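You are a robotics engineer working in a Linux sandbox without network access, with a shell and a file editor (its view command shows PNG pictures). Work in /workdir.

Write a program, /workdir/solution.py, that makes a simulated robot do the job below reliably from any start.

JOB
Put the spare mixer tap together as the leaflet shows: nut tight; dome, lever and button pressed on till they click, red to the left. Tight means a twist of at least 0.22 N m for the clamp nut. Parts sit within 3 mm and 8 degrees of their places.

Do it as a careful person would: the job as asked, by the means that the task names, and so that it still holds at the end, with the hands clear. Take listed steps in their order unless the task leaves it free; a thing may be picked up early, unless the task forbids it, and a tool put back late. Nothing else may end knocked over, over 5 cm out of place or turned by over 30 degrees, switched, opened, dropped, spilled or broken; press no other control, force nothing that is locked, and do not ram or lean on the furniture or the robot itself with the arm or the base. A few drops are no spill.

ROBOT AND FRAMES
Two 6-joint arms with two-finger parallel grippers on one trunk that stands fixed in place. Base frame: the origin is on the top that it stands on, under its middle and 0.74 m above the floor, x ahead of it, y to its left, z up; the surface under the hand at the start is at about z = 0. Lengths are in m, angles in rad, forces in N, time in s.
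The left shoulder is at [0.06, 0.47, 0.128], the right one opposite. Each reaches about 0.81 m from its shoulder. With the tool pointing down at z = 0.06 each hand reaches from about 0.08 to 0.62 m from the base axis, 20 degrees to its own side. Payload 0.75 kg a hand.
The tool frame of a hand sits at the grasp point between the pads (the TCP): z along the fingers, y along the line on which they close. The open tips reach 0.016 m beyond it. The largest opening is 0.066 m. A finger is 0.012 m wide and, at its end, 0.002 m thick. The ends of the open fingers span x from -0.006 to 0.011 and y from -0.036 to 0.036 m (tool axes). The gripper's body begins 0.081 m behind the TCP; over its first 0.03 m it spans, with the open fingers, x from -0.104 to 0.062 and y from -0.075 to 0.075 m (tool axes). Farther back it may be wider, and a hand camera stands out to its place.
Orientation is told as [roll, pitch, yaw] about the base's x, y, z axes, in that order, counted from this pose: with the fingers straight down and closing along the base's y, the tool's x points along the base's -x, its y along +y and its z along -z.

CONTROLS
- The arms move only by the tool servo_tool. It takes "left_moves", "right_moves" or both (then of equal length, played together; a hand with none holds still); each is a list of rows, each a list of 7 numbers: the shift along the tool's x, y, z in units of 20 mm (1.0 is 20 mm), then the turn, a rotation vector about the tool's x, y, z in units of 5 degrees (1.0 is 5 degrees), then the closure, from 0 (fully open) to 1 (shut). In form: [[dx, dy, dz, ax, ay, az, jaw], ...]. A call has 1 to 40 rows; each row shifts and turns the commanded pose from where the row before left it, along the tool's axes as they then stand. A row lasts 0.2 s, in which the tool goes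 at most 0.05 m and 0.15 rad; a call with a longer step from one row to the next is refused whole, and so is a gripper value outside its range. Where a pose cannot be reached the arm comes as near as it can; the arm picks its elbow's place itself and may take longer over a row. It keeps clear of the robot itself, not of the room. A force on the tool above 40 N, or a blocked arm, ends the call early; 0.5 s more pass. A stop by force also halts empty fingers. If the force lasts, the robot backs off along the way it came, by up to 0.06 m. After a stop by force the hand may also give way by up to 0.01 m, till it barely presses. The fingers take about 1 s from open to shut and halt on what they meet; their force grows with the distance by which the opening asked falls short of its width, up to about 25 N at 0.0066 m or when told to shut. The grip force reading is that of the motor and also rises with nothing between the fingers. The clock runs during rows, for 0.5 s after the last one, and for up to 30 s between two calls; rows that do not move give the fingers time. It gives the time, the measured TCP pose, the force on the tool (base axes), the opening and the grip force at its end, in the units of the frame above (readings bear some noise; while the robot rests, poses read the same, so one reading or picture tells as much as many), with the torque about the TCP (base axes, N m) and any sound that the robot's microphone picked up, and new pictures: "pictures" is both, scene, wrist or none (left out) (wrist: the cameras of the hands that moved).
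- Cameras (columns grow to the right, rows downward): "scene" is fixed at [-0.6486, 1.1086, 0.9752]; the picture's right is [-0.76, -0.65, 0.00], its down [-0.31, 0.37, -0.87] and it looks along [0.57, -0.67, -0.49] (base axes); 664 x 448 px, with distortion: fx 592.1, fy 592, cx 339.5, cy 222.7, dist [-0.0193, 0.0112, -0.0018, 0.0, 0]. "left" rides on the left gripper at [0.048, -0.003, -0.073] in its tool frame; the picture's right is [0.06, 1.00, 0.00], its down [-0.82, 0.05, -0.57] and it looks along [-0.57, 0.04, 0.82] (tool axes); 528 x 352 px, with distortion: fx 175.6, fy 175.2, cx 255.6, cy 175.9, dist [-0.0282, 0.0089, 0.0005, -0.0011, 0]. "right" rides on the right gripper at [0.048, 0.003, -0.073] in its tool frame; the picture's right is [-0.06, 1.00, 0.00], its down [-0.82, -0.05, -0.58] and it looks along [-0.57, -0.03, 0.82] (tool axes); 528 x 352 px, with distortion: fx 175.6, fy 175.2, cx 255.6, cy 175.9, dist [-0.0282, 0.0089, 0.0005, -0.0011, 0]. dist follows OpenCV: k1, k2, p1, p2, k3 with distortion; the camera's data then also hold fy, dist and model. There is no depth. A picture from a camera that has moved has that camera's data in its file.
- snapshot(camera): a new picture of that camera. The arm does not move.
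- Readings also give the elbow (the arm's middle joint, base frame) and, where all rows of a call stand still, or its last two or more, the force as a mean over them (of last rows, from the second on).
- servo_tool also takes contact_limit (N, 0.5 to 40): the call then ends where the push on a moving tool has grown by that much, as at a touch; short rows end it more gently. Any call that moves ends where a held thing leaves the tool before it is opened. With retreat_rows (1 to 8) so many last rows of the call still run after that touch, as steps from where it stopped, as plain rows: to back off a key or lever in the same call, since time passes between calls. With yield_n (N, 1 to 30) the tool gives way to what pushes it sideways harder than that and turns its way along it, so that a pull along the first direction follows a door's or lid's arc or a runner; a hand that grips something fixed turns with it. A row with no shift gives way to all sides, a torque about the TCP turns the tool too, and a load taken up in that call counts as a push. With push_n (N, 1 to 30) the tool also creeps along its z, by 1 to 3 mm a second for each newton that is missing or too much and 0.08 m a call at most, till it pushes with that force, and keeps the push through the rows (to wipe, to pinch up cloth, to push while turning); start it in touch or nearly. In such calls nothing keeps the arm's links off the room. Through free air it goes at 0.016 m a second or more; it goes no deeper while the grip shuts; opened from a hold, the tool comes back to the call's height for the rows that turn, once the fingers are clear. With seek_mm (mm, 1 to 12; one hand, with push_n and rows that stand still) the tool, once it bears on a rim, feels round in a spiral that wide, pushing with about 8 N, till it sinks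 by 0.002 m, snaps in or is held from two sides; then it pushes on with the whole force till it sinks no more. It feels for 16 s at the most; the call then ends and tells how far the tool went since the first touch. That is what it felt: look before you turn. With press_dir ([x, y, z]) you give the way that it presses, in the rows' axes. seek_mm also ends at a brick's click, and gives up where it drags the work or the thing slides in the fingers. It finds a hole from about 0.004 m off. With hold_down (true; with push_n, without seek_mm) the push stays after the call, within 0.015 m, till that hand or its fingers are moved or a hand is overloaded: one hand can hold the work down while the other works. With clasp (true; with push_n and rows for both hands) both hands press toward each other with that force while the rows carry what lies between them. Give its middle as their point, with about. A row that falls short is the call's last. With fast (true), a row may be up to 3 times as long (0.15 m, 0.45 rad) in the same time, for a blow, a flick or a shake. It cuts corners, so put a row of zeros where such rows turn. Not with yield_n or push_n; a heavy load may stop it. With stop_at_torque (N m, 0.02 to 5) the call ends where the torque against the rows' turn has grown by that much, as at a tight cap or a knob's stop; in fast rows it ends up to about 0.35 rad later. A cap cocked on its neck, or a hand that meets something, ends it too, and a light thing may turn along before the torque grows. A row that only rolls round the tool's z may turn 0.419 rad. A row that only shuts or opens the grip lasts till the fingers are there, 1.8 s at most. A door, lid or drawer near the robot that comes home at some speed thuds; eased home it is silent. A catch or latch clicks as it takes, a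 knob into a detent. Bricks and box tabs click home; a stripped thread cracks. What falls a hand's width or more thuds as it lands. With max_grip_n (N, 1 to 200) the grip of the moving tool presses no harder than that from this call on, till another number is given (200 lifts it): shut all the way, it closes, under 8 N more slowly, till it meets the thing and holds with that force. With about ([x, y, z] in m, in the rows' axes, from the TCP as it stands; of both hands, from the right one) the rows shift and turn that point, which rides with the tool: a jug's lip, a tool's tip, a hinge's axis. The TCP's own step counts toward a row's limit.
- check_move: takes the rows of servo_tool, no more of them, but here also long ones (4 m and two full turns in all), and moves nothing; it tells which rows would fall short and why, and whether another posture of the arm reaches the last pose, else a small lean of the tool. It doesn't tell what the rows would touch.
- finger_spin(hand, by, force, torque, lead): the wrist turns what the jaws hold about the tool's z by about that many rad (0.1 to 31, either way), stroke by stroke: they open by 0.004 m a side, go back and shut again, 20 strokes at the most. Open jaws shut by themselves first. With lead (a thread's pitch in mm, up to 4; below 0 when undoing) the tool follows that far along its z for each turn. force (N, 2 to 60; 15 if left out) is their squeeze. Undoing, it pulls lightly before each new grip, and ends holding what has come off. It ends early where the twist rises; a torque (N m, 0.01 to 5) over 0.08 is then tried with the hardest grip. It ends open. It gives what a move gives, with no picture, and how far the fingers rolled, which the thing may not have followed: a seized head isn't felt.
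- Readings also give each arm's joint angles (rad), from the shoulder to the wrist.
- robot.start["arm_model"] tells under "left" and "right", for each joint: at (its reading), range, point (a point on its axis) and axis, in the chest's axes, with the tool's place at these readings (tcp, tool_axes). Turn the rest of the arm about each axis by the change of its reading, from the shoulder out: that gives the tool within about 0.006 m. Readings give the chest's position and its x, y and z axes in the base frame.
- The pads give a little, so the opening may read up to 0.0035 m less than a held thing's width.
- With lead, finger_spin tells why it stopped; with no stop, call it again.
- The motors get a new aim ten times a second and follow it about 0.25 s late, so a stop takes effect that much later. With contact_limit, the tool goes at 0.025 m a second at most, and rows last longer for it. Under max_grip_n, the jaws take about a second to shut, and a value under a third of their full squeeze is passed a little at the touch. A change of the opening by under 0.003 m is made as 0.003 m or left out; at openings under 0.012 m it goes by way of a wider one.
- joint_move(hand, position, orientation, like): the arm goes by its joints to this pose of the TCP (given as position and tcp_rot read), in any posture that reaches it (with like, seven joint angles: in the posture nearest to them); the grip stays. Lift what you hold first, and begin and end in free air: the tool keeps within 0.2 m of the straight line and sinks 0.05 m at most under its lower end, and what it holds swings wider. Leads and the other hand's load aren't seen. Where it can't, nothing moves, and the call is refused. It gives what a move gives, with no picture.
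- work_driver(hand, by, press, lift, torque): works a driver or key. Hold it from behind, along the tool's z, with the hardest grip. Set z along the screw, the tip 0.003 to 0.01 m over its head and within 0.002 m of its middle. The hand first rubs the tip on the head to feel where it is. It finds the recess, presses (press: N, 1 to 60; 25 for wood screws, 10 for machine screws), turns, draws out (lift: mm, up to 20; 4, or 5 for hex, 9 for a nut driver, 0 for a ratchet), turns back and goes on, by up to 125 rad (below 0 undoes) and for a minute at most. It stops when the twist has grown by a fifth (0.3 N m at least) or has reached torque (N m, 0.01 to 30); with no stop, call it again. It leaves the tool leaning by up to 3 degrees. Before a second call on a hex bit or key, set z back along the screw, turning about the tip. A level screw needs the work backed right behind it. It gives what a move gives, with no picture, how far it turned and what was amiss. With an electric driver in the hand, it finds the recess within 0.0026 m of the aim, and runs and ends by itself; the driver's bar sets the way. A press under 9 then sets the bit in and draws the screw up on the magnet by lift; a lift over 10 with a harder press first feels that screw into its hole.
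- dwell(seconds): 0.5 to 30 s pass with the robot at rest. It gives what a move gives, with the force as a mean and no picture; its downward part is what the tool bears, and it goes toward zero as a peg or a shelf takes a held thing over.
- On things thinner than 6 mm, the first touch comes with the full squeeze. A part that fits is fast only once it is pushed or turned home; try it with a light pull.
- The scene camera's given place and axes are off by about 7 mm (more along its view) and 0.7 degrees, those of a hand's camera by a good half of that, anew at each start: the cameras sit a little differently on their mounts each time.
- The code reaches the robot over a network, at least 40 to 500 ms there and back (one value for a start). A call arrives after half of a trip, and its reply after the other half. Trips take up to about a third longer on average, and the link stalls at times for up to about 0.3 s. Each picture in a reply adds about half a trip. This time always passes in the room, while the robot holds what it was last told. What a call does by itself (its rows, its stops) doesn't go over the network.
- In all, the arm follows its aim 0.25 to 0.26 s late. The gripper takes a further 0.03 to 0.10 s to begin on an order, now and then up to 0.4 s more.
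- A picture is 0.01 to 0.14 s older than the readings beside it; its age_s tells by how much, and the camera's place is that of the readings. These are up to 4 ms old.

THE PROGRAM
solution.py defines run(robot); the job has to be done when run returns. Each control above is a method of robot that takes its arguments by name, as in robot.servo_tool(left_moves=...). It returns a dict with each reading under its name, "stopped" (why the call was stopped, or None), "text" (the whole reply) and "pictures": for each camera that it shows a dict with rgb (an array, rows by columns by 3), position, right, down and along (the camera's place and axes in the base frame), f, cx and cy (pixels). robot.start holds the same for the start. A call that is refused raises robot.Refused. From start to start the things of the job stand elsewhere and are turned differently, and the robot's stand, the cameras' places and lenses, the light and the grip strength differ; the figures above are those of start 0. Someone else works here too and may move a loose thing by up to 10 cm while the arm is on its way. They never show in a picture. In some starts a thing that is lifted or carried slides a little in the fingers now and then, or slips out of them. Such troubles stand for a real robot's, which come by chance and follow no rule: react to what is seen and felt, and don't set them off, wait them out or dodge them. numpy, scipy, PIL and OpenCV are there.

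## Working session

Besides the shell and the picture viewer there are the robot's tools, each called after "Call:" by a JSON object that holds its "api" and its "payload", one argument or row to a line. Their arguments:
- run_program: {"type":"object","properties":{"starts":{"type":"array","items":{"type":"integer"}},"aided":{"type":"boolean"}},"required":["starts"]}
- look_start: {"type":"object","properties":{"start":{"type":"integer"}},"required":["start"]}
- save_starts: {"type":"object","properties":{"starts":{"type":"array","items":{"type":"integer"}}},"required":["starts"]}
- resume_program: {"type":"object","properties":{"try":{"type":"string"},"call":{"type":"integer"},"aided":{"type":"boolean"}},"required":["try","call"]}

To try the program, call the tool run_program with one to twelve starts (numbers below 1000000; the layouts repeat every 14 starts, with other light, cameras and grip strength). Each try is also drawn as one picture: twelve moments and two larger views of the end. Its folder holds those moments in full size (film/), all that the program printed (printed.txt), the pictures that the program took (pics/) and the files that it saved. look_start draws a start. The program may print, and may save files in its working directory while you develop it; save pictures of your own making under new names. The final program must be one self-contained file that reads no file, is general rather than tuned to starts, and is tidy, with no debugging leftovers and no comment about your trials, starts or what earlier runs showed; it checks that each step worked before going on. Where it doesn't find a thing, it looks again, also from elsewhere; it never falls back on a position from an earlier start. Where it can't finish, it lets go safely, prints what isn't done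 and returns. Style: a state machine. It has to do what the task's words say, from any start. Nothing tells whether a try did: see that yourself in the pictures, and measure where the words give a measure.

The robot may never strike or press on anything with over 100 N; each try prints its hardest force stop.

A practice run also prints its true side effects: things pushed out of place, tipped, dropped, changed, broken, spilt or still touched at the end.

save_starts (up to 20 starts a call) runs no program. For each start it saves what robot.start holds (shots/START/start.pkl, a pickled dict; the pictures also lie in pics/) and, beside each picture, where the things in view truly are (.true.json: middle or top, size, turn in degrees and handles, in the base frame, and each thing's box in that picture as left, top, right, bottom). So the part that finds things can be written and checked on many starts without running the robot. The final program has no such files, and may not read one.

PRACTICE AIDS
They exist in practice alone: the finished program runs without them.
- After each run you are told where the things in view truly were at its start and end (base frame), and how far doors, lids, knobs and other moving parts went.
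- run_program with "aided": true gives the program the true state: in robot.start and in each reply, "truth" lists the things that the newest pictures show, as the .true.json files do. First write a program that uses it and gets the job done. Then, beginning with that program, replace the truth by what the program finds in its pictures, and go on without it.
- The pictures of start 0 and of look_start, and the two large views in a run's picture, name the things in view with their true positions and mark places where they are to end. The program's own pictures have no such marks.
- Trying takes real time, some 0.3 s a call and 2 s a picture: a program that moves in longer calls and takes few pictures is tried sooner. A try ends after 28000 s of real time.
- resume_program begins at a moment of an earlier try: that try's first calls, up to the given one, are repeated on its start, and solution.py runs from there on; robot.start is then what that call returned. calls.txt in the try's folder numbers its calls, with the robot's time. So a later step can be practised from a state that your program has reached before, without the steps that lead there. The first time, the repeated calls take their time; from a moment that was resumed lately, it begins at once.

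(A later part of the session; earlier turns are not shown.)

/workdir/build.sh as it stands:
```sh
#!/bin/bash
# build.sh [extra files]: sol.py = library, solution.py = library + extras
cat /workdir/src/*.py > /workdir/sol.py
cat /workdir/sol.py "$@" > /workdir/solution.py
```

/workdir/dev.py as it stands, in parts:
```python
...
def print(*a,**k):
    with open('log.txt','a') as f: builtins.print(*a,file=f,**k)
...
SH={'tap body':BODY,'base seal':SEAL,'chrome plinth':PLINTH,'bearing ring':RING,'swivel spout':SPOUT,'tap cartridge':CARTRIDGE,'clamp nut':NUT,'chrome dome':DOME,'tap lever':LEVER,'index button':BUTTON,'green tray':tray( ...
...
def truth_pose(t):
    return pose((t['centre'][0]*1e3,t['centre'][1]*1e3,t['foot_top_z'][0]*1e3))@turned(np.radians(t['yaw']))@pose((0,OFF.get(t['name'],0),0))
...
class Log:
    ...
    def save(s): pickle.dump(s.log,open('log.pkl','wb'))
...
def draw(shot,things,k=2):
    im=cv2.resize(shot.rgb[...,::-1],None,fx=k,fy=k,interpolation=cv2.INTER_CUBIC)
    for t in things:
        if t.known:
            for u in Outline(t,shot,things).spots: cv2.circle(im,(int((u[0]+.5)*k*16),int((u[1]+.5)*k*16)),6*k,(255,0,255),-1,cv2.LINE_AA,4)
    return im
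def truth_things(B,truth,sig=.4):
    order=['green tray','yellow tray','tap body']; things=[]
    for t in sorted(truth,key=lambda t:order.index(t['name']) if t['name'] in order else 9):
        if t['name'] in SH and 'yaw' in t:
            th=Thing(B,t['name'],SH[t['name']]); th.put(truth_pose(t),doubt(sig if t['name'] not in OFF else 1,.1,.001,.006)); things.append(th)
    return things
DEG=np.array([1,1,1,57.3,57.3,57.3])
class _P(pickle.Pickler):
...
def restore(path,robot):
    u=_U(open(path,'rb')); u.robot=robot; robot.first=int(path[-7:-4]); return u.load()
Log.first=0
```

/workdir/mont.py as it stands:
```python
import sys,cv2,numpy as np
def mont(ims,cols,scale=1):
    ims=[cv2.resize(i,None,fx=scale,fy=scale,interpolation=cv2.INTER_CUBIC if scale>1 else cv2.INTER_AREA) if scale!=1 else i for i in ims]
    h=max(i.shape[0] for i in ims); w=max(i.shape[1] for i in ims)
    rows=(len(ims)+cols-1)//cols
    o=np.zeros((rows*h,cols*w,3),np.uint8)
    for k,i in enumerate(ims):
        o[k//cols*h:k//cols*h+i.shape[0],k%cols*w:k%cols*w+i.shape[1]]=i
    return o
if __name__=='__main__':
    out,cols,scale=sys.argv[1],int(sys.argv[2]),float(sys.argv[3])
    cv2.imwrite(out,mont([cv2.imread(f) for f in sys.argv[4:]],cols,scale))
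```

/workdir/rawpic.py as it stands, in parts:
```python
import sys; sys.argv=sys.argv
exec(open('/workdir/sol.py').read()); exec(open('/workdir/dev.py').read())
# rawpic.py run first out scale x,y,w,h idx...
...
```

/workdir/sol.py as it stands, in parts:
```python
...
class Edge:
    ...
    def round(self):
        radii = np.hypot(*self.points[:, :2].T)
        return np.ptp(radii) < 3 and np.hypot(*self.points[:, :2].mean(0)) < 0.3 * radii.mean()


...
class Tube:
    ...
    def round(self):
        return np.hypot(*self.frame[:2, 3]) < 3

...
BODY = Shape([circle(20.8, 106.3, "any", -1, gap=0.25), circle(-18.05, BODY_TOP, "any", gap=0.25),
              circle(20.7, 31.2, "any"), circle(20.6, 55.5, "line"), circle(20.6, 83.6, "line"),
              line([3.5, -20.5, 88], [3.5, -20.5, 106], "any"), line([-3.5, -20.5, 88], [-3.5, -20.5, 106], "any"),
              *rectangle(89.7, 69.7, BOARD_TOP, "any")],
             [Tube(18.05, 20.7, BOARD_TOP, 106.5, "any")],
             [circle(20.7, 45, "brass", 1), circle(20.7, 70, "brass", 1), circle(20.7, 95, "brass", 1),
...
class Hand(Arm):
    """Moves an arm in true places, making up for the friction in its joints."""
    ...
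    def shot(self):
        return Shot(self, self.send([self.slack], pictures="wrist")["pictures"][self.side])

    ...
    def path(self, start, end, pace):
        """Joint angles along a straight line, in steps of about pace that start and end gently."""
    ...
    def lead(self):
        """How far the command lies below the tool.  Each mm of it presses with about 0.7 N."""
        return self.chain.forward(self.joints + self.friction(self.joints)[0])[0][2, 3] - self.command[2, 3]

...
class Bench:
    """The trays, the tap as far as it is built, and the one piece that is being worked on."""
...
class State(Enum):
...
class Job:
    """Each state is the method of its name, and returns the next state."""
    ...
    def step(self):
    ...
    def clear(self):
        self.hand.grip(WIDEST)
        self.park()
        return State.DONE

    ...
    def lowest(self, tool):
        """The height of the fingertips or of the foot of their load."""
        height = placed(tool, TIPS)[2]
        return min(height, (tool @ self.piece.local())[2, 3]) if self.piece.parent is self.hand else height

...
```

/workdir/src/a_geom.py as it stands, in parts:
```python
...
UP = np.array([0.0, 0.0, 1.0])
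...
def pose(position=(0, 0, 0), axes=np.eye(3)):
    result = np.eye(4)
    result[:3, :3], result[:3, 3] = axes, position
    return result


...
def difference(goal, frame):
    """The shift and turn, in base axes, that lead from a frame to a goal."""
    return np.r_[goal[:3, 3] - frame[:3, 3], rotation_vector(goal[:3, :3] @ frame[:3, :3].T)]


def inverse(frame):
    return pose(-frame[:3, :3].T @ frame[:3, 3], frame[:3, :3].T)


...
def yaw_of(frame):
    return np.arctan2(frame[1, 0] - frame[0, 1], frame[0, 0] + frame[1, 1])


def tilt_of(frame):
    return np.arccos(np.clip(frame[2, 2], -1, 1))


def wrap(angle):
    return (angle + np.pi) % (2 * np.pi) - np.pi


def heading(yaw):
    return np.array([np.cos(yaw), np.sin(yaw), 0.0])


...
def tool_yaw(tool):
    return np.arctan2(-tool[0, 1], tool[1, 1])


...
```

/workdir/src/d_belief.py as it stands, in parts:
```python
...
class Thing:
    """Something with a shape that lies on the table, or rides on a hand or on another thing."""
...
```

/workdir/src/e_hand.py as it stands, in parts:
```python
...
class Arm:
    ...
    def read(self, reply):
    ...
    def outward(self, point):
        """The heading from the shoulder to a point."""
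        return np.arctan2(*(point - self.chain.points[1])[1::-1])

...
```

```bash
            slope = np.arctan2(frame[1, 2], frame[0, 2]) + np.pi / 2
            yaw += np.clip(wrap(2 * (slope - yaw)) / 2, -1, 1)
        axes = self.over_tap(yaw)

        def goal(height):
            return tips_at(self.bench.on_axis(height), axes)

        begin, clicks = max(piece.local()[2, 3] + part.height, BODY_TOP + 3) + 6, hand.clicks
        hand.gap = gap
        hand.move(goal(begin + 9), pace=8)
        self.look(self.tap)
        hand.home_in(goal(begin), level=True)
        end = part.seat + top - (1 if lead < 30 else 20)
        height = hand.sink(goal, begin, end, lead, 4 if lead < 30 or self.fastenings < 2 else 10)
        hand.move(goal(begin + 9), pace=10)
        piece.put(pose(UP * max(height - top, part.seat)) @ turned(yaw_of(piece.local())),
                  doubt(0.7, 3, 0.15 if height > end + 3 and lead < 30 else 0.02, 0.02), self.tap)
        return hand.clicks > clicks

    def stroke(self, turn, pitch, **options):
        """Grips the piece round the tap's axis and turns it by as much of a turn as the wrist allows.

        Returns how far it turned, and whether it came to a stop that held at a second try."""
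        hand, part = self.hand, self.part
        self.over_tap()
        outward, height = hand.outward(self.tap.pose()[:3, 3]), self.piece.local()[2, 3]

        def goal(yaw, rise):
            return grip_pose(part, self.tap.pose() @ pose(UP * (height + rise)), tool_axes(yaw, lean))

        for lean, half in [(0, 2.4)] + [(lean, half) for lean in LEANS[1:] for half in (1.3, 0.9)]:
            if hand.reaches(goal(outward - half, 14), goal(outward + half, 14)):
                break
        starts = outward + np.linspace(-half, half, 17)
        if part.shape is SPOUT:
            starts = starts[np.abs(np.sin(starts - yaw_of(self.piece.pose()))) > 0.65]
        ends = np.clip(starts + turn, outward - half, outward + half)
        best = np.argmax(np.abs(ends - starts) - 0.01 * np.abs(starts + ends - 2 * outward))
        start, end = starts[best], ends[best]

        def arc(first, last):
            return [goal(yaw, pitch * (yaw - start) / (2 * np.pi) - 1)
                    for yaw in np.linspace(first, last, int(abs(last - first) / 0.4) + 2)[1:]]

        def reached():
            return outward + wrap(tool_yaw(hand.pose()) - outward)

        hand.move(goal(outward, 18), goal(start, 14), pace=10)
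        self.look(self.tap)
        hand.move(goal(start, 6), pace=4, onward=True)
        hand.home_in(goal(start, -1))
        hand.grip(0)
        self.feel()
        before, firm = reached(), False
        if hand.move(*arc(start, end), pace=3, onward=True, **options):
            stop = reached()
            firm = hand.move(*arc(stop, max(stop - 0.5, outward - 2.8)), pace=3, onward=True, **options)
        self.feel()
        done = reached() - before
        hand.grip(WIDEST)
        hand.move(goal(reached(), 14), goal(outward, 18), pace=8)
        frame = pose(UP * max(height + pitch * done / (2 * np.pi), part.seat)) @ turned(yaw_of(self.piece.local()) + done)
        self.piece.put(frame, doubt(0.5, 0.7, 0.01, 0.06), self.tap)
        self.tap.loosen(doubt(2, 0, 0, 0.03))
        return done, firm

    def screw(self):
        """Turns the nut down till it is tight.  Returns whether it is."""
        self.use_nearer()
        total = 0.0
        while total > -12 * np.pi:
            done, firm = self.stroke(-2 * np.pi, NUT_PITCH, stop_at_torque=NUT_TORQUE)
            total += min(done, -1)
            if firm:
                return True
        return False

    def swing(self):
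        """Turns the spout to the front."""
        for _ in range(4):
            turn = yaw_of(self.piece.local())
            if abs(turn) < 0.05:
                break
            self.use_nearer()
            self.stroke(swing_to_front(self.tap.pose(), turn) if abs(turn) > 0.5 else -turn, 0)
            self.inspect()


def run(robot):
    Job(robot).run()
E
python3 - <<'E'
p='/workdir/src/g_search.py'; s=open(p).read()
s=s.replace('''def square(half, count):''','''def key_seen(shot, frame):
    """From -1 to 1, whether a cartridge in this pose shows its key; 0 if that side is turned away."""
    to_camera = inverse(shot.hand.camera()) @ frame
    eye = inverse(to_camera)[:3, 3]
    if -eye[1] < 0.4 * np.linalg.norm(eye):
        return 0.0
    strips = [[(x, -18.5, z) for z in range(18, 35, 2)] for x in (-2, -1, 0, 1, 2)]
    return sample(shot.evidence("grey white glare"), shot.pixels(placed(to_camera, strips))).mean(1).max()


def square(half, count):''')
open(p,'w').write(s)
E
./build.sh && python3 -c "import sol" && cat > p1.py <<'E'
import sys,json
from sol import *
exec(open('dev.py').read())
def truths(n):
    truth={}
    for c in ('scene','left','right'):
        j=json.load(open(f'shots/{n}/pics/000_{c}.true.json'))
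        for t in (j if isinstance(j,list) else j['things']): truth[t['name'],tuple(t.get('centre',[]))]=t
    return list(truth.values())
class R: Refused=KeyError
if __name__=='__main__':
  for n in map(int,sys.argv[1:]):
    r=R(); r.start=pickle.load(open(f'shots/{n}/start.pkl','rb')); J=Job(r); T=truths(n); t0=time.time(); J.survey(); b=J.bench
    tp=truth_pose([t for t in T if t['name']=='tap body'][0])
    out=f'{n} {[t.known for t in b.landmarks]} {(difference(J.tap.pose(),tp)*DEG)[[0,1,5]].round() if J.tap.known else None}'
    for part in PARTS:
        t=[t for t in T if SH.get(t['name']) is part.shape][0]; b.take_up(part); J.piece.put(truth_pose(t),doubt(1)); t0=time.time()
        plans=[best_grip(h,b,part,part.grips) for h in J.hands]; i=0 if part.side>0 else 1; h=J.hands[i]; p=plans[i]
        if p is None: out+=' | '+part.name[-6:]+' NONE'
        else:
            tool=grip_pose(part,J.piece.pose(),p[1]); c,turn=best_turn(h,b,part,inverse(tool)@J.piece.pose())
            out+=' | %s %.0f/%.0f'%(part.name[-5:],np.degrees(np.arccos(-p[1][2,2])),np.degrees(wrap(tool_yaw(tool)-h.outward(tool[:3,3]))))+('/%.0f'%np.degrees(swing_to_front(tp,turn)) if part.shape is SPOUT else '')+('*' if plans[1-i] else '')+('(%.0fs)'%(time.time()-t0) if time.time()-t0>2 else '')
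        b.seated.append((part,pose(UP*part.seat))); b.restack()
    print(out)
E
export OMP_NUM_THREADS=1 OPENBLAS_NUM_THREADS=1; (python3 p1.py 0 1 2 3 4 5 6 & python3 p1.py 7 8 9 10 11 12 13; wait)
```

```text
0 [True, True, True] [ 4.  0. -1.] |  seal 0/3* | linth 5/7 |  ring 5/3 | spout 10/-60/-96 |  ring 5/-12 | ridge 10/66 | p nut 10/3 |  dome 5/-4 | lever 10/119 | utton 10/38
1 [True, True, True] [14. -6.  5.] |  seal 0/-2* | linth 0/-7 |  ring 0/-1 | spout 0/115/0 |  ring 0/-1 | ridge 0/156 | p nut 0/4 |  dome 0/-4 | lever 0/149 | utton 5/-19
2 [True, True, True] [ -9. -10.   0.] |  seal 5/-0* | linth 0/4* |  ring 10/-0 | spout 10/-63/110 |  ring 10/-0 | ridge 5/-117 | p nut 5/-0 |  dome 0/-7 | lever 0/-35 | utton 15/128(2s)
3 [True, True, True] [-1. -5. -1.] |  seal 0/-0* | linth 0/-7 |  ring 0/-0 | spout 0/-63/0 |  ring 0/-0 | ridge 0/66 | p nut 0/3 |  dome 0/-4 | lever 0/-1 | utton 0/123
4 [True, True, True] [ 4. -1.  0.] |  seal 5/7* | linth 0/-0 |  ring 10/5 | spout 15/-60/0 |  ring 10/5 | ridge 0/-27 | p nut 0/13 |  dome 0/7 | lever 0/-36 | utton 15/-106(2s)
5 [True, True, True] [ 6. -5.  2.] |  seal 5/1* | linth 0/-4 |  ring 5/1 | spout 10/-61/70 |  ring 5/1 | ridge 0/-21 | p nut 0/36 |  dome 0/-2 | lever 0/-28 | utton 10/121(2s)
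6 [True, True, True] [-9. -3. -1.] |  seal 0/1* | linth 0/-5 |  ring 0/1 | spout 5/118/0 |  ring 0/1 | ridge 0/-110 | p nut 0/6 |  dome 0/-1 | lever 0/152 | utton 5/114
7 [True, True, True] [ 3. -1.  2.] |  seal 0/11* | linth 0/5 |  ring 0/-3 | spout 5/-65/0 |  ring 0/-3 | ridge 0/-25 | p nut 0/1 |  dome 0/-6 | lever 0/-4 | utton 10/-47
8 [True, True, True] [ -1. -10.  -1.] |  seal 5/1* | linth 0/-0 |  ring 5/2 | spout 10/-61/88 |  ring 5/2 | ridge 0/-17 | p nut 0/-5 |  dome 0/1 | lever 0/-23 | utton 10/-129
9 [True, True, True] [ 1. -0.  1.] |  seal 5/-1* | linth 0/-3 |  ring 5/-1* | spout 10/-64/0 |  ring 5/-1* | ridge 5/-19 | p nut 5/-7 |  dome 0/-0 | lever 5/-26 | utton 10/59
10 [True, True, True] [ 5. -4. -0.] |  seal 0/-0* | linth 0/-1 |  ring 5/-0 | spout 5/117/0 |  ring 5/-0 | ridge 5/-108 | p nut 5/-6 |  dome 5/1 | lever 5/155 | utton 10/143
11 [True, True, True] [-4. -1.  1.] |  seal 10/8* | linth 5/2 |  ring 15/-7 | spout 25/125/0 |  ring 15/-7 | ridge 10/-118 | p nut 10/-1 |  dome 10/7 | lever 15/153 | utton 20/-74(2s)
12 [True, True, True] [-6. -3. -1.] |  seal 0/-0* | linth 0/0 |  ring 0/-0 | spout 5/117/0 |  ring 0/-0 | ridge 5/-120 | p nut 5/-3 |  dome 5/5 | lever 5/160 | utton 5/79
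13 [True, True, True] [-10.  -1.  -2.] |  seal 10/-2* | linth 0/-6 |  ring 10/-1 | spout 15/117/0 |  ring 10/-1 | ridge 5/157 | p nut 5/4 |  dome 5/-3 | lever 5/150 | utton 15/-1
```

```bash
cd /workdir && cat > x5.py <<'E'
# ---- dev tracing
RESUME=None
def trace(job,robot):
    g=globals()
    def p(*a): print(len(robot.log)-1+robot.first,f"t={robot.last.get('time_s',0):.0f}",*a)
    def truth(t):
        c=[u for u in robot.last.get('truth',[]) if SH.get(u['name']) is (BODY if t is job.tap else t.shape)]
        if not c or not t.known: return ''
        u=min(c,key=lambda u:np.linalg.norm(np.array(u['centre'])*1e3-t.pose()[:3,3]))
        if 'yaw' not in u: return ''
        e=difference(t.pose(),truth_pose(u))*DEG
        return '%s err %s y%.0f true z%.0f tilt%s'%(t.name.split()[-1],e[:3].round(1),e[5],u['foot_top_z'][0]*1e3,u.get('tilt'))
    shares={}
    f0=g['follow']
    def follow(thing,*a):
        q=f0(thing,*a)
        if q is not None: shares[thing.name.split()[0 if 'tray' in thing.name else -1]]=round(float(q),2)
        return q
    g['follow']=follow
    u0=Bench.update
    def update(b,shot):
        shares.clear(); r=u0(b,shot); t=job.piece; rel=''
        if t.known and job.tap.known and np.hypot(*(t.pose()-job.tap.pose())[:2,3])<20:
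            e=inverse(job.tap.pose())@t.pose(); rel='ON %s y%.1f t%.1f'%(e[:3,3].round(1),np.degrees(yaw_of(e)),np.degrees(tilt_of(e)))
        p('look',shot.hand.side[0],' '.join(f'{k}:{v}' for k,v in shares.items()),rel,'|',truth(t),'|',truth(job.tap) if rel else '')
        cv2.imwrite(f'o_{len(robot.log)-1+robot.first:03d}.jpg',draw(shot,b.things),[1,80]); return r
    Bench.update=update
    s0=g['search']
    def search(shape,*a):
        r=s0(shape,*a); p('search',[(round(float(s),2),*map(int,f[:2,3]),int(np.degrees(yaw_of(f)))) for s,f in r]); return r
    g['search']=search
    k0=g['key_seen']
    def key_seen(*a):
        r=k0(*a)
        if r: p('key %.2f'%r)
        return r
    g['key_seen']=key_seen
    m0=Hand.move
    def move(h,*goals,**k):
        r=m0(h,*goals,**k)
        if k.get('onward'):
            e=difference(h.pose(),goals[-1]); o=heading(h.outward(h.pose()[:3,3])); F=np.array(robot.last[h.side+'_force'])
            p('   step z%.1f e[%.1f %.1f %.1f] lead %.1f op %.1f F[%.0f %.0f]'%(job.lowest(h.pose()),e[:3]@o,e[:3]@np.cross(UP,o),e[2],h.lead(),h.opening,F@o,F[2]),'lean %.0f roll %.0f'%(np.degrees(np.arccos(-h.pose()[2,2])),np.degrees(wrap(tool_yaw(h.pose())-h.outward(h.pose()[:3,3])))),np.round(robot.last[h.side+'_ft_torque'][2],2) if 'stop_at_torque' in k else '')
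        return r
    Hand.move=move
    g0=Hand.grip
    def grip(h,*a):
        g0(h,*a); p('grip',a,'->',h.opening)
    Hand.grip=grip
    while job.state is not State.DONE and not (STOP and STOP(job)):
        p('==',job.part.name,job.state.name); _P(open(f'ck_{len(robot.log)-1+robot.first:03d}.pkl','wb')).dump(job)
        job.step()
    p('== END waiting',len(job.waiting))
STOP=None
def run(robot):
    robot=Log(robot)
    try: trace(restore(RESUME,robot) if RESUME else Job(robot),robot)
    except Exception: print(traceback.format_exc()); builtins.print(traceback.format_exc()[-300:])
    finally: robot.save()
E
python3 - <<'E'
s=open('/workdir/dev.py').read()
s=s.replace("Thing(B,t['name'],SH[t['name']])","Thing(B,t['name'],SH[t['name']],0)")
s=s.replace("u.robot=robot; robot.first=int(path[-7:-4])","u.robot=robot; robot.first=int(path.split('_')[-1][:-4])")
open('/workdir/dev.py','w').write(s)
E
./build.sh dev.py x5.py; python3 -c "import solution"
```

```text
(no output)
```

Call:
{"api": "run_program", "payload": {
  "starts": [0,3,11,5],
  "aided": true
}}

```text
start 0: the program ran to its end; ended at 1407 s after 556 calls; force stops 0; side effects: none; picture: runs/058_start0/film.png
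truly, at the start (base frame, m): tap body middle [0.352, -0.004, 0.054], turned -153.0 degrees; base seal middle [0.241, 0.176, 0.014], turned -89.0 degrees; chrome plinth middle [0.249, -0.229, 0.009], turned -91.0 degrees; bearing ring middle [0.329, 0.177, 0.015], turned -89.0 degrees; swivel spout middle [0.36, 0.266, 0.033], turned -89.0 degrees; bearing ring middle [0.417, 0.179, 0.015], turned -89.0 degrees; tap cartridge middle [0.422, -0.32, 0.036], turned -91.0 degrees; clamp nut middle [0.337, -0.23, 0.012], turned -91.0 degrees; chrome dome middle [0.425, -0.232, 0.015], turned -91.0 degrees; tap lever middle [0.288, -0.318, 0.018], turned -91.0 degrees; index button middle [0.2, 0.373, 0.006], turned -87.0 degrees; green tray middle [0.328, 0.221, 0.013], turned -89.0 degrees; yellow tray middle [0.336, -0.274, 0.006], turned -91.0 degrees; tap leaflet middle [0.607, 0.014, 0.133], turned -90.0 degrees
truly, at the end (base frame, m): tap body middle [0.352, -0.004, 0.054], turned -153.0 degrees; base seal middle [0.354, -0.004, 0.108], turned -88.0 degrees; chrome plinth middle [0.249, -0.229, 0.009], turned -91.0 degrees; bearing ring middle [0.329, 0.177, 0.015], turned -89.0 degrees; swivel spout middle [0.36, 0.266, 0.033], turned -89.0 degrees; tap cartridge middle [0.422, -0.32, 0.036], turned -91.0 degrees; clamp nut middle [0.337, -0.23, 0.012], turned -91.0 degrees; chrome dome middle [0.425, -0.232, 0.015], turned -91.0 degrees; tap lever middle [0.288, -0.318, 0.018], turned -91.0 degrees; index button middle [0.2, 0.373, 0.006], turned -87.0 degrees; yellow tray middle [0.336, -0.274, 0.006], turned -91.0 degrees; green tray middle [0.328, 0.221, 0.013], turned -89.0 degrees; yellow tea towel middle [0.288, -0.587, 0.028], its own corners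 [[0.285, -0.63, 0.001], [0.256, -0.708, 0.001], [0.338, -0.592, 0.001], [0.334, -0.453, 0.001]], 19% lying open

start 3: the program ran to its end; ended at 187 s after 81 calls; force stops 0; side effects: none; picture: runs/058_start3/film.png
truly, at the start (base frame, m): tap body middle [0.282, 0.0, 0.054], turned -130.0 degrees; base seal middle [0.252, 0.191, 0.014], turned -90.0 degrees; chrome plinth middle [0.252, -0.221, 0.009], turned -90.0 degrees; bearing ring middle [0.34, 0.191, 0.015], turned -90.0 degrees; swivel spout middle [0.372, 0.279, 0.033], turned -90.0 degrees; bearing ring middle [0.428, 0.191, 0.015], turned -90.0 degrees; tap cartridge middle [0.427, -0.309, 0.036], turned -90.0 degrees; clamp nut middle [0.34, -0.221, 0.012], turned -90.0 degrees; chrome dome middle [0.428, -0.221, 0.015], turned -90.0 degrees; tap lever middle [0.292, -0.309, 0.018], turned -90.0 degrees; index button middle [0.271, 0.378, 0.006], turned 40.0 degrees; green tray middle [0.34, 0.235, 0.013], turned -90.0 degrees; yellow tray middle [0.34, -0.265, 0.006], turned -90.0 degrees; tap leaflet middle [0.606, -0.002, 0.133], turned -87.0 degrees
truly, at the end (base frame, m): tap body middle [0.282, 0.0, 0.054], turned -130.0 degrees; base seal middle [0.262, 0.198, 0.014], turned -90.0 degrees; chrome plinth middle [0.252, -0.221, 0.009], turned -90.0 degrees; bearing ring middle [0.34, 0.191, 0.015], turned -90.0 degrees; swivel spout middle [0.372, 0.279, 0.033], turned -90.0 degrees; bearing ring middle [0.428, 0.191, 0.015], turned -90.0 degrees; tap cartridge middle [0.427, -0.309, 0.036], turned -90.0 degrees; clamp nut middle [0.34, -0.221, 0.012], turned -90.0 degrees; chrome dome middle [0.428, -0.221, 0.015], turned -90.0 degrees; tap lever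 middle [0.292, -0.309, 0.018], turned -90.0 degrees; index button middle [0.271, 0.378, 0.006], turned 40.0 degrees; yellow tray middle [0.34, -0.265, 0.006], turned -90.0 degrees; green tray middle [0.34, 0.235, 0.013], turned -90.0 degrees; yellow tea towel middle [0.288, -0.587, 0.028], its own corners [[0.285, -0.63, 0.001], [0.256, -0.708, 0.001], [0.338, -0.592, 0.001], [0.334, -0.453, 0.001]], 19% lying open

start 11: the program ran to its end; ended at 952 s after 509 calls; force stops 1, the hardest at 40 N; side effects: none; picture: runs/058_start11/film.png
truly, at the start (base frame, m): tap body middle [0.397, -0.018, 0.054], turned 70.0 degrees; base seal middle [0.262, 0.172, 0.014], turned -82.0 degrees; chrome plinth middle [0.251, -0.212, 0.009], turned -94.0 degrees; bearing ring middle [0.349, 0.184, 0.015], turned -82.0 degrees; swivel spout middle [0.369, 0.276, 0.033], turned -82.0 degrees; bearing ring middle [0.436, 0.196, 0.015], turned -82.0 degrees; tap cartridge middle [0.419, -0.311, 0.036], turned -94.0 degrees; clamp nut middle [0.338, -0.218, 0.012], turned -94.0 degrees; chrome dome middle [0.426, -0.223, 0.015], turned -94.0 degrees; tap lever middle [0.285, -0.303, 0.018], turned -94.0 degrees; index button middle [0.214, 0.25, 0.01], turned -9.0 degrees; yellow tray middle [0.336, -0.262, 0.006], turned -94.0 degrees; green tray middle [0.343, 0.228, 0.013], turned -82.0 degrees; tap leaflet middle [0.616, -0.016, 0.133], turned -90.0 degrees; yellow tea towel middle [0.288, -0.587, 0.028], its own corners [[0.285, -0.63, 0.001], [0.256, -0.708, 0.001], [0.338, -0.592, 0.001], [0.334, -0.453, 0.001]], 19% lying open
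truly, at the end (base frame, m): tap body middle [0.392, -0.02, 0.054], turned 72.0 degrees; base seal middle [0.392, -0.02, 0.034], turned -82.0 degrees; chrome plinth middle [0.392, -0.02, 0.041], turned -95.0 degrees; bearing ring middle [0.392, -0.021, 0.094], turned -88.0 degrees; swivel spout middle [0.452, -0.039, 0.079], turned 72.0 degrees; bearing ring middle [0.392, -0.021, 0.049], turned -106.0 degrees; tap cartridge middle [0.394, -0.021, 0.106], turned 73.0 degrees; clamp nut middle [0.392, -0.02, 0.107], turned -141.0 degrees; chrome dome middle [0.426, -0.223, 0.015], turned -94.0 degrees; tap lever middle [0.285, -0.302, 0.018], turned -94.0 degrees; yellow tray middle [0.336, -0.262, 0.006], turned -94.0 degrees; green tray middle [0.343, 0.228, 0.013], turned -82.0 degrees; yellow tea towel middle [0.288, -0.587, 0.028], its own corners [[0.285, -0.63, 0.001], [0.256, -0.708, 0.001], [0.338, -0.592, 0.001], [0.334, -0.453, 0.001]], 19% lying open

start 5: the program ran to its end; ended at 2601 s after 1357 calls; force stops 0; side effects: none; picture: runs/058_start5/film.png
truly, at the start (base frame, m): tap body middle [0.294, -0.041, 0.054], turned 3.0 degrees; base seal middle [0.256, 0.189, 0.014], turned -88.0 degrees; chrome plinth middle [0.253, -0.223, 0.009], turned -87.0 degrees; bearing ring middle [0.344, 0.192, 0.015], turned -88.0 degrees; swivel spout middle [0.373, 0.281, 0.033], turned -88.0 degrees; bearing ring middle [0.432, 0.195, 0.015], turned -88.0 degrees; tap cartridge middle [0.432, -0.301, 0.036], turned -87.0 degrees; clamp nut middle [0.341, -0.218, 0.012], turned -87.0 degrees; chrome dome middle [0.429, -0.213, 0.015], turned -87.0 degrees; tap lever middle [0.298, -0.309, 0.018], turned -87.0 degrees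; index button middle [0.217, 0.272, 0.01], turned 145.0 degrees; green tray middle [0.343, 0.236, 0.013], turned -88.0 degrees; yellow tray middle [0.343, -0.262, 0.006], turned -87.0 degrees; tap leaflet middle [0.603, -0.001, 0.133], turned -90.0 degrees
truly, at the end (base frame, m): tap body middle [0.295, -0.041, 0.054], turned 3.0 degrees; base seal middle [0.295, -0.041, 0.034], turned -136.0 degrees; chrome plinth middle [0.295, -0.041, 0.041], turned -120.0 degrees; bearing ring middle [0.295, -0.041, 0.054], turned -112.0 degrees; swivel spout middle [0.373, 0.281, 0.033], turned -88.0 degrees; bearing ring middle [0.295, -0.041, 0.049], turned -125.0 degrees; tap cartridge middle [0.432, -0.301, 0.036], turned -87.0 degrees; clamp nut middle [0.341, -0.218, 0.012], turned -87.0 degrees; chrome dome middle [0.429, -0.213, 0.015], turned -87.0 degrees; tap lever middle [0.298, -0.309, 0.018], turned -87.0 degrees; index button middle [0.217, 0.272, 0.01], turned 145.0 degrees; green tray middle [0.342, 0.236, 0.013], turned -88.0 degrees; yellow tray middle [0.343, -0.262, 0.006], turned -87.0 degrees; yellow tea towel middle [0.288, -0.587, 0.028], its own corners [[0.285, -0.63, 0.001], [0.256, -0.708, 0.001], [0.338, -0.592, 0.001], [0.334, -0.452, 0.001]], 19% lying open
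```

```bash
cd /workdir && for s in 0 3 11 5; do echo "--- $s"; grep -E "==|: [a-z].* |Trace" runs/058_start$s/log.txt | grep -v -E "look|>>" | cut -c1-110 | awk '{printf "%s; ", $0}' | sed 's/t=[0-9]* == //g' | cut -c1-1500; echo; done
```

```text
--- 0
0 base seal SURVEY; 0 base seal FIND; 5 base seal PICK; 29 base seal CARRY; 31 base seal SET; base seal, set: stopped in row 5 (left hand): the held thing left the tool; the commanded pose is now the meas; 32 base seal RECOVER; 35 base seal FIND; base seal, find: the base seal is nowhere to be seen; 99 base seal RECOVER; 100 base seal FIND; base seal, find: the base seal is nowhere to be seen; 164 base seal RECOVER; 165 base seal FIND; base seal, find: the base seal is nowhere to be seen; 229 base seal RECOVER; 230 base seal FIND; base seal, find: the base seal is nowhere to be seen; 294 base seal RECOVER; 295 base seal FIND; base seal, find: the base seal is nowhere to be seen; 359 base seal RECOVER; 360 base seal FIND; base seal, find: the base seal is nowhere to be seen; 424 base seal RECOVER; 425 base seal FIND; base seal, find: the base seal is nowhere to be seen; 489 base seal RECOVER; 490 base seal FIND; base seal, find: the base seal is nowhere to be seen; 554 base seal GIVE_UP; 554 base seal CLEAR; 556 END waiting 10; 

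--- 3
0 base seal SURVEY; 0 base seal FIND; 5 base seal PICK; base seal, pick: the fingers do not hold it; 23 base seal RECOVER; 26 base seal FIND; 28 base seal PICK; base seal, pick: the base seal is not seen where it should be; 32 base seal RECOVER; 33 base seal FIND; 35 base seal PICK; base seal, pick: the base seal is not seen where it should be; 39 base seal RECOVER; 40 base seal FIND; 42 base seal PICK; base seal, pick: the base seal is not seen where it should be; 46 base seal RECOVER; 47 base seal FIND; 49 base seal PICK; base seal, pick: the base seal is not seen where it should be; 53 base seal RECOVER; 54 base seal FIND; 56 base seal PICK; base seal, pick: the base seal is not seen where it should be; 60 base seal RECOVER; 61 base seal FIND; 63 base seal PICK; base seal, pick: the base seal is not seen where it should be; 67 base seal RECOVER; 68 base seal FIND; 70 base seal PICK; base seal, pick: the base seal is not seen where it should be; 72 base seal RECOVER; 73 base seal FIND; 75 base seal PICK; base seal, pick: the base seal is not seen where it should be; 79 base seal GIVE_UP; 79 base seal CLEAR; 81 END waiting 10; 

--- 11
0 base seal SURVEY; 0 base seal FIND; 5 base seal PICK; 29 base seal CARRY; 31 base seal SET; 43 base seal FASTEN; 59 base seal CHECK; 61 base seal FASTEN; 76 base seal CHECK; 78 base seal FASTEN; 97 base seal CHECK; 99 chrome plinth FIND; 103 chrome plinth PICK; 117 chrome plinth CARRY; 119 chrome plinth SET; 143 chrome plinth FASTEN; 143 chrome plinth CHECK; 145 lower bearing ring FIND; 148 lower bearing ring PICK; 161 lower bearing ring CARRY; 163 lower bearing ring SET; 184 lower bearing ring FASTEN; 184 lower bearing ring CHECK; 186 swivel spout FIND; 188 swivel spout PICK; 203 swivel spout CARRY; 206 swivel spout SET; 230 swivel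 spout FASTEN; 245 swivel spout CHECK; 247 upper bearing ring FIND; 250 upper bearing ring PICK; 265 upper bearing ring CARRY; 267 upper bearing ring SET; 284 upper bearing ring FASTEN; 284 upper bearing ring CHECK; 286 cartridge FIND; 289 cartridge PICK; 306 cartridge CARRY; 308 cartridge SET; 324 cartridge FASTEN; 340 cartridge CHECK; 342 clamp nut FIND; 344 clamp nut PICK; 358 clamp nut CARRY; 360 clamp nut SET; 373 clamp nut FASTEN; clamp nut, fasten: the tap body is not seen where it should be; 377 clamp nut RECOVER; 379 clamp nut FASTEN; clamp nut, fasten: the tap body is not seen where it should be; 433 clamp nut RECOVER; 435 clamp nut FASTEN; clamp nut, fasten: the tap body is not seen where it should be; 439 clamp nut RECOVER; 441 clamp nut FASTEN; clamp nut, fasten: the fingers do not hold it; 477 clamp nut RECOVER; 479 clamp nut FASTEN

--- 5
0 base seal SURVEY; 0 base seal FIND; 5 base seal PICK; 27 base seal CARRY; 29 base seal SET; 41 base seal FASTEN; 52 base seal CHECK; 54 base seal FASTEN; 67 base seal CHECK; 69 base seal FASTEN; 84 base seal CHECK; 86 base seal FASTEN; 102 base seal CHECK; base seal, check: it does not sit as it should; 104 base seal RECOVER; 106 base seal FASTEN; 120 base seal CHECK; 122 base seal FASTEN; 136 base seal CHECK; 138 base seal FASTEN; 153 base seal CHECK; 155 base seal FASTEN; 168 base seal CHECK; base seal, check: it does not sit as it should; 170 base seal RECOVER; 172 base seal FASTEN; 190 base seal CHECK; 192 base seal FASTEN; 209 base seal CHECK; 211 base seal FASTEN; 231 base seal CHECK; 233 base seal FASTEN; 249 base seal CHECK; base seal, check: it does not sit as it should; 251 base seal RECOVER; 253 base seal FASTEN; 271 base seal CHECK; 273 base seal FASTEN; 292 base seal CHECK; 294 base seal FASTEN; 312 base seal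 CHECK; 314 base seal FASTEN; 333 base seal CHECK; base seal, check: it does not sit as it should; 335 base seal RECOVER; 337 base seal FASTEN; 359 base seal CHECK; 361 base seal FASTEN; 381 base seal CHECK; 383 base seal FASTEN; 402 base seal CHECK; 404 base seal FASTEN; 425 base seal CHECK; base seal, check: it does not sit as it should; 427 base seal RECOVER; 429 base seal FASTEN; 448 base seal CHECK; 450 base seal FASTEN; 470 base seal CHECK; 472 base seal FASTEN; 495 base seal CHECK; 497 base seal FASTEN; 524 base seal CHECK; 526 chrome plinth FIND; 53
```

```bash
cd /workdir && sed -n 1,48p runs/058_start3/log.txt | cut -c1-170
```

```text
0 t=0 == base seal SURVEY
0 t=0 look l   |  | 
0 t=0 search [(0.83, 326, 238, -90), (0.6, 408, 236, -90), (0.28, 251, 278, 4)]
0 t=0 search [(0.44, 368, -278, 1)]
0 t=0 search [(0.75, 288, 1, -123), (0.34, 289, -26, -84), (-0.02, 266, 178, 90)]
0 t=0 look r   |  | 
0 t=0 search [(0.72, 333, -256, 89)]
0 t=0 search [(1.03, 277, -2, -130), (0.48, 276, 27, -108)]
0 t=0 == base seal FIND
3 t=9 look l green:1.0 body:0.95  |  | 
3 t=9 search [(0.87, 428, 190, 0), (0.82, 340, 191, 0), (0.74, 449, 282, 0)]
5 t=13 look l green:0.95 body:0.87  |  | 
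5 t=13 search [(1.3, 251, 192, 0), (0.86, 427, 190, 0), (0.85, 339, 191, 0)]
5 t=13 == base seal PICK
7 t=19 look l green:0.85 body:0.87 seal:0.7  | seal err [-0.2  0.6 -0.4] y90 true z12 tilt0 | 
9 t=22 look l green:0.87 body:0.87 seal:0.71  | seal err [ 0.1  0.9 -0.2] y90 true z12 tilt0 | 
11 t=26 look l green:0.72 body:0.9 seal:0.66  | seal err [-0.  0.  0.] y90 true z12 tilt0 | 
13 t=29 look l green:0.6 body:0.91 seal:0.67  | seal err [0.1 0.1 0. ] y90 true z12 tilt0 | 
14 t=31    step z13.6 e[0.5 1.4 -0.0] lead -0.2 op 24.5 F[-1 -1] lean 30 roll -1 
15 t=33    step z10.7 e[0.7 -1.3 -2.4] lead -2.6 op 24.5 F[8 -2] lean 30 roll -2 
16 t=36    step z25.4 e[-0.2 0.2 1.8] lead -0.7 op 24.5 F[2 -0] lean 30 roll -2 
19 t=42 look l green:0.95 body:0.96 seal:0.89  | seal err [ 1.1 -0.9 10. ] y90 true z2 tilt15 | 
20 t=44    step z26.8 e[0.4 0.0 0.9] lead -0.4 op 20.5 F[1 -1] lean 0 roll -3 
21 t=46    step z18.4 e[-0.3 0.5 0.5] lead 0.1 op 20.5 F[-6 -2] lean 0 roll -3 
22 t=47 look l green:1.0 body:0.89 seal:0.88  | seal err [ 1.1 -0.9 10.1] y90 true z2 tilt15 | 
23 t=48 grip (0, 15) -> 0.0
base seal, pick: the fingers do not hold it
23 t=48 == base seal RECOVER
24 t=50 grip (19,) -> 19.0
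26 t=55 == base seal FIND
28 t=60 look l green:0.94 body:0.88  |  | 
28 t=60 search [(1.33, 263, 197, 0), (0.86, 430, 188, 0), (0.84, 342, 189, 0)]
28 t=60 == base seal PICK
30 t=66 look l green:0.85 body:0.88 seal:0.51  | seal err [ 2.1 -2.2  6.4] y90 true z1 tilt16 | 
32 t=69 look l green:0.91 body:0.84 seal:0.28  | seal err [ 2.  -2.2  6.4] y90 true z1 tilt16 | 
base seal, pick: the base seal is not seen where it should be
32 t=69 == base seal RECOVER
33 t=72 == base seal FIND
35 t=77 look l green:0.92 body:0.9  |  | 
35 t=77 search [(1.31, 263, 197, 0), (0.85, 431, 188, 0), (0.84, 342, 189, 0)]
35 t=77 == base seal PICK
37 t=82 look l green:0.89 body:0.91 seal:0.55  | seal err [ 0.6 -1.8  6.5] y90 true z1 tilt16 | 
39 t=85 look l green:0.96 body:0.84 seal:0.37  | seal err [ 0.6 -1.7  6.5] y90 true z1 tilt16 | 
base seal, pick: the base seal is not seen where it should be
39 t=85 == base seal RECOVER
40 t=88 == base seal FIND
42 t=91 look l green:0.94 body:0.89  |  | 
42 t=91 search [(1.31, 263, 197, 0), (0.85, 431, 188, 0), (0.84, 342, 189, 0)]
```

```bash
cd /workdir && cat rawpic.py crop.py | head -40; cat > tile.py <<'E'
# tile.py out cols x0 y0 x1 y1 files... (crop in the files' pixels)
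import sys,cv2,numpy as np
out,cols=sys.argv[1],int(sys.argv[2]); x0,y0,x1,y1=map(int,sys.argv[3:7]); ims=[]
for f in sys.argv[7:]:
    im=cv2.imread(f)[y0:y1,x0:x1]; k=min(1300/cols/im.shape[1],2); im=cv2.resize(im,None,fx=k,fy=k,interpolation=cv2.INTER_CUBIC if k>1 else cv2.INTER_AREA)
    cv2.putText(im,f.split('start')[-1].replace('/o_',' ')[:-4],(4,14),0,.5,(0,255,255),1); ims.append(im)
while len(ims)%cols: ims.append(0*ims[0])
cv2.imwrite(out,np.vstack([np.hstack(ims[i:i+cols]) for i in range(0,len(ims),cols)]))
E
python3 tile.py v/a.jpg 3 330 130 730 480 runs/058_start3/o_0{19,22,32}.jpg runs/058_start0/o_0{26,29,31}.jpg 2>&1 | tail -1; ls runs/058_start0/o_0[0-3]* | tr '\n' ' '; sed -n 14,52p runs/058_start0/log.txt | cut -c1-170
```

```text
import sys; sys.argv=sys.argv
exec(open('/workdir/sol.py').read()); exec(open('/workdir/dev.py').read())
# rawpic.py run first out scale x,y,w,h idx...
run,first,out,k,box=sys.argv[1:6]; L=load_log(run); k=float(k); x,y,w,h=map(int,box.split(',')); ims=[]
for i in sys.argv[6:]:
    p=list(L[int(i)-int(first)][2]['pictures'].values())[0]['rgb'][y:y+h,x:x+w,::-1]
    im=cv2.resize(p,None,fx=k,fy=k,interpolation=cv2.INTER_CUBIC); cv2.putText(im,i,(5,20),0,.6,(255,0,255),2); ims.append(im)
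c=max(1,1600//ims[0].shape[1]); c=min(c,len(ims))
while len(ims)%c: ims.append(0*ims[0])
cv2.imwrite(out,np.vstack([np.hstack(ims[i:i+c]) for i in range(0,len(ims),c)]))
import sys,cv2,numpy as np
from mont import mont
# usage: out cols scale file:x0,y0,w,h ...
out,cols,scale=sys.argv[1],int(sys.argv[2]),float(sys.argv[3]); ims=[]
for a in sys.argv[4:]:
    f,b=a.split(':'); x,y,w,h=map(int,b.split(',')); ims.append(cv2.imread(f)[y:y+h,x:x+w])
cv2.imwrite(out,mont(ims,cols,scale))
TypeError: 'NoneType' object is not subscriptable
runs/058_start0/o_000.jpg runs/058_start0/o_003.jpg runs/058_start0/o_005.jpg runs/058_start0/o_007.jpg runs/058_start0/o_009.jpg runs/058_start0/o_011.jpg runs/058_start0/o_013.jpg runs/058_start0/o_019.jpg runs/058_start0/o_025.jpg runs/058_start0/o_029.jpg runs/058_start0/o_031.jpg runs/058_start0/o_038.jpg 7 t=19 look l green:0.85 body:0.86 seal:0.72  | seal err [-4.9  1.8 -1.1] y89 true z12 tilt0 | 
9 t=21 look l green:0.87 body:0.91 seal:0.71  | seal err [-4.9  1.8 -0.8] y89 true z12 tilt0 | 
11 t=25 look l green:0.71 body:0.81 seal:0.64  | seal err [-4.9  1.7 -0.1] y89 true z12 tilt0 | 
13 t=28 look l green:0.56 body:0.87 seal:0.6  | seal err [-4.8  1.5 -0.2] y89 true z12 tilt0 | 
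14 t=30    step z13.4 e[-0.3 0.2 -0.0] lead 0.0 op 24.6 F[1 -1] lean 30 roll 4 
15 t=32    step z11.2 e[-0.6 -1.1 -1.6] lead -1.6 op 24.6 F[1 -3] lean 30 roll 3 
16 t=35    step z23.9 e[0.7 0.3 0.6] lead -1.1 op 24.6 F[-1 -4] lean 30 roll 3 
19 t=41 look l green:0.96 body:0.94 seal:0.86  | seal err [-5.1  2.   9.4] y85 true z2 tilt16 | 
20 t=43    step z26.2 e[-0.6 -0.0 0.7] lead 0.6 op 19.8 F[-5 -3] lean 0 roll 3 
21 t=44    step z15.1 e[-0.7 0.1 -2.4] lead -1.8 op 19.8 F[1 -2] lean 0 roll 2 
22 t=46    step z16.1 e[-0.8 -0.2 -1.4] lead -3.2 op 19.8 F[-1 -5] lean 0 roll 2 
23 t=47    step z16.5 e[-1.1 -0.2 -1.0] lead -4.3 op 19.8 F[2 -3] lean 0 roll 3 
24 t=48    step z18.6 e[1.7 0.0 1.1] lead -3.1 op 19.8 F[2 -2] lean 0 roll 2 
25 t=49 look l green:1.0 body:0.92 seal:0.89  | seal err [-5.1  2.   9.4] y85 true z2 tilt16 | 
26 t=50 grip (0, 15) -> 4.8
28 t=54    step z64.3 e[0.8 -0.5 -0.0] lead -1.8 op 4.8 F[-1 -4] lean 0 roll 2 
29 t=55 look l green:0.87 body:0.89 seal:0.83  | seal err [-4.3  2.8  3.6] y88 true z58 tilt5 | 
29 t=55 == base seal CARRY
31 t=60 look l yellow:1.0 body:0.77 seal:0.74 ON [ -0.8   0.5 134. ] y153.2 t1.3 | seal err [-2.4  3.9  0.9] y88 true z133 tilt0 | body err [-2.1  3.4 -0.1] y-0 true z0 t
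31 t=60 == base seal SET
   >> 32 servo_tool ['stopped in row 5 (left hand): the held thing left the tool; the commanded pose is now the measured one']
base seal, set: stopped in row 5 (left hand): the held thing left the tool; the commanded pose is now the measured one
32 t=62 == base seal RECOVER
33 t=63 grip (19,) -> 18.9
35 t=66 == base seal FIND
38 t=75 look r green:0.88 yellow:0.96 body:0.58  |  | 
38 t=75 search [(0.84, 412, 182, 0), (0.8, 324, 180, 0), (0.59, 431, 303, 0)]
41 t=85 look l green:0.7 yellow:1.0 body:0.58  |  | 
41 t=85 search [(0.9, 412, 182, 0), (0.87, 323, 180, 0), (0.61, 431, 293, 0)]
44 t=94 look r green:0.77 yellow:0.98 body:0.8  |  | 
44 t=94 search [(0.84, 325, 182, 0), (0.41, 237, 172, 0), (0.4, 666, -272, 0)]
47 t=102 look l green:0.91 yellow:0.92 body:0.82  |  | 
47 t=102 search [(0.88, 325, 181, 0), (0.41, 238, 177, 0), (0.36, 471, -53, 0)]
50 t=110 look r yellow:0.83 body:0.9  |  | 
50 t=110 search [(0.38, 424, 129, 0), (0.31, 367, 82, 0)]
53 t=117 look l green:0.98 body:0.87  |  | 
53 t=117 search [(0.88, 411, 180, 0), (0.82, 323, 179, 0), (0.67, 431, 269, 0)]
56 t=125 look r green:0.87 yellow:0.83 body:0.72  |  | 
56 t=125 search [(0.41, 245, -226, 0), (0.41, 234, 171, 0), (0.38, 428, 25, 0)]
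```

```bash
cd /workdir && python3 tile.py v/a.jpg 3 330 130 730 480 runs/058_start3/o_0{19,22,32}.jpg runs/058_start0/o_0{25,29,31}.jpg 2>&1 | tail -1; cat runs/058_start0/calls.txt | sed -n 28,36p | cut -c1-200
```

```text
28 54.4 s servo_tool
29 55.1 s servo_tool
30 59.5 s servo_tool
31 60.3 s servo_tool
32 62.1 s servo_tool
33 63.4 s servo_tool
34 64.6 s servo_tool
35 66.1 s servo_tool
36 70.5 s servo_tool
```

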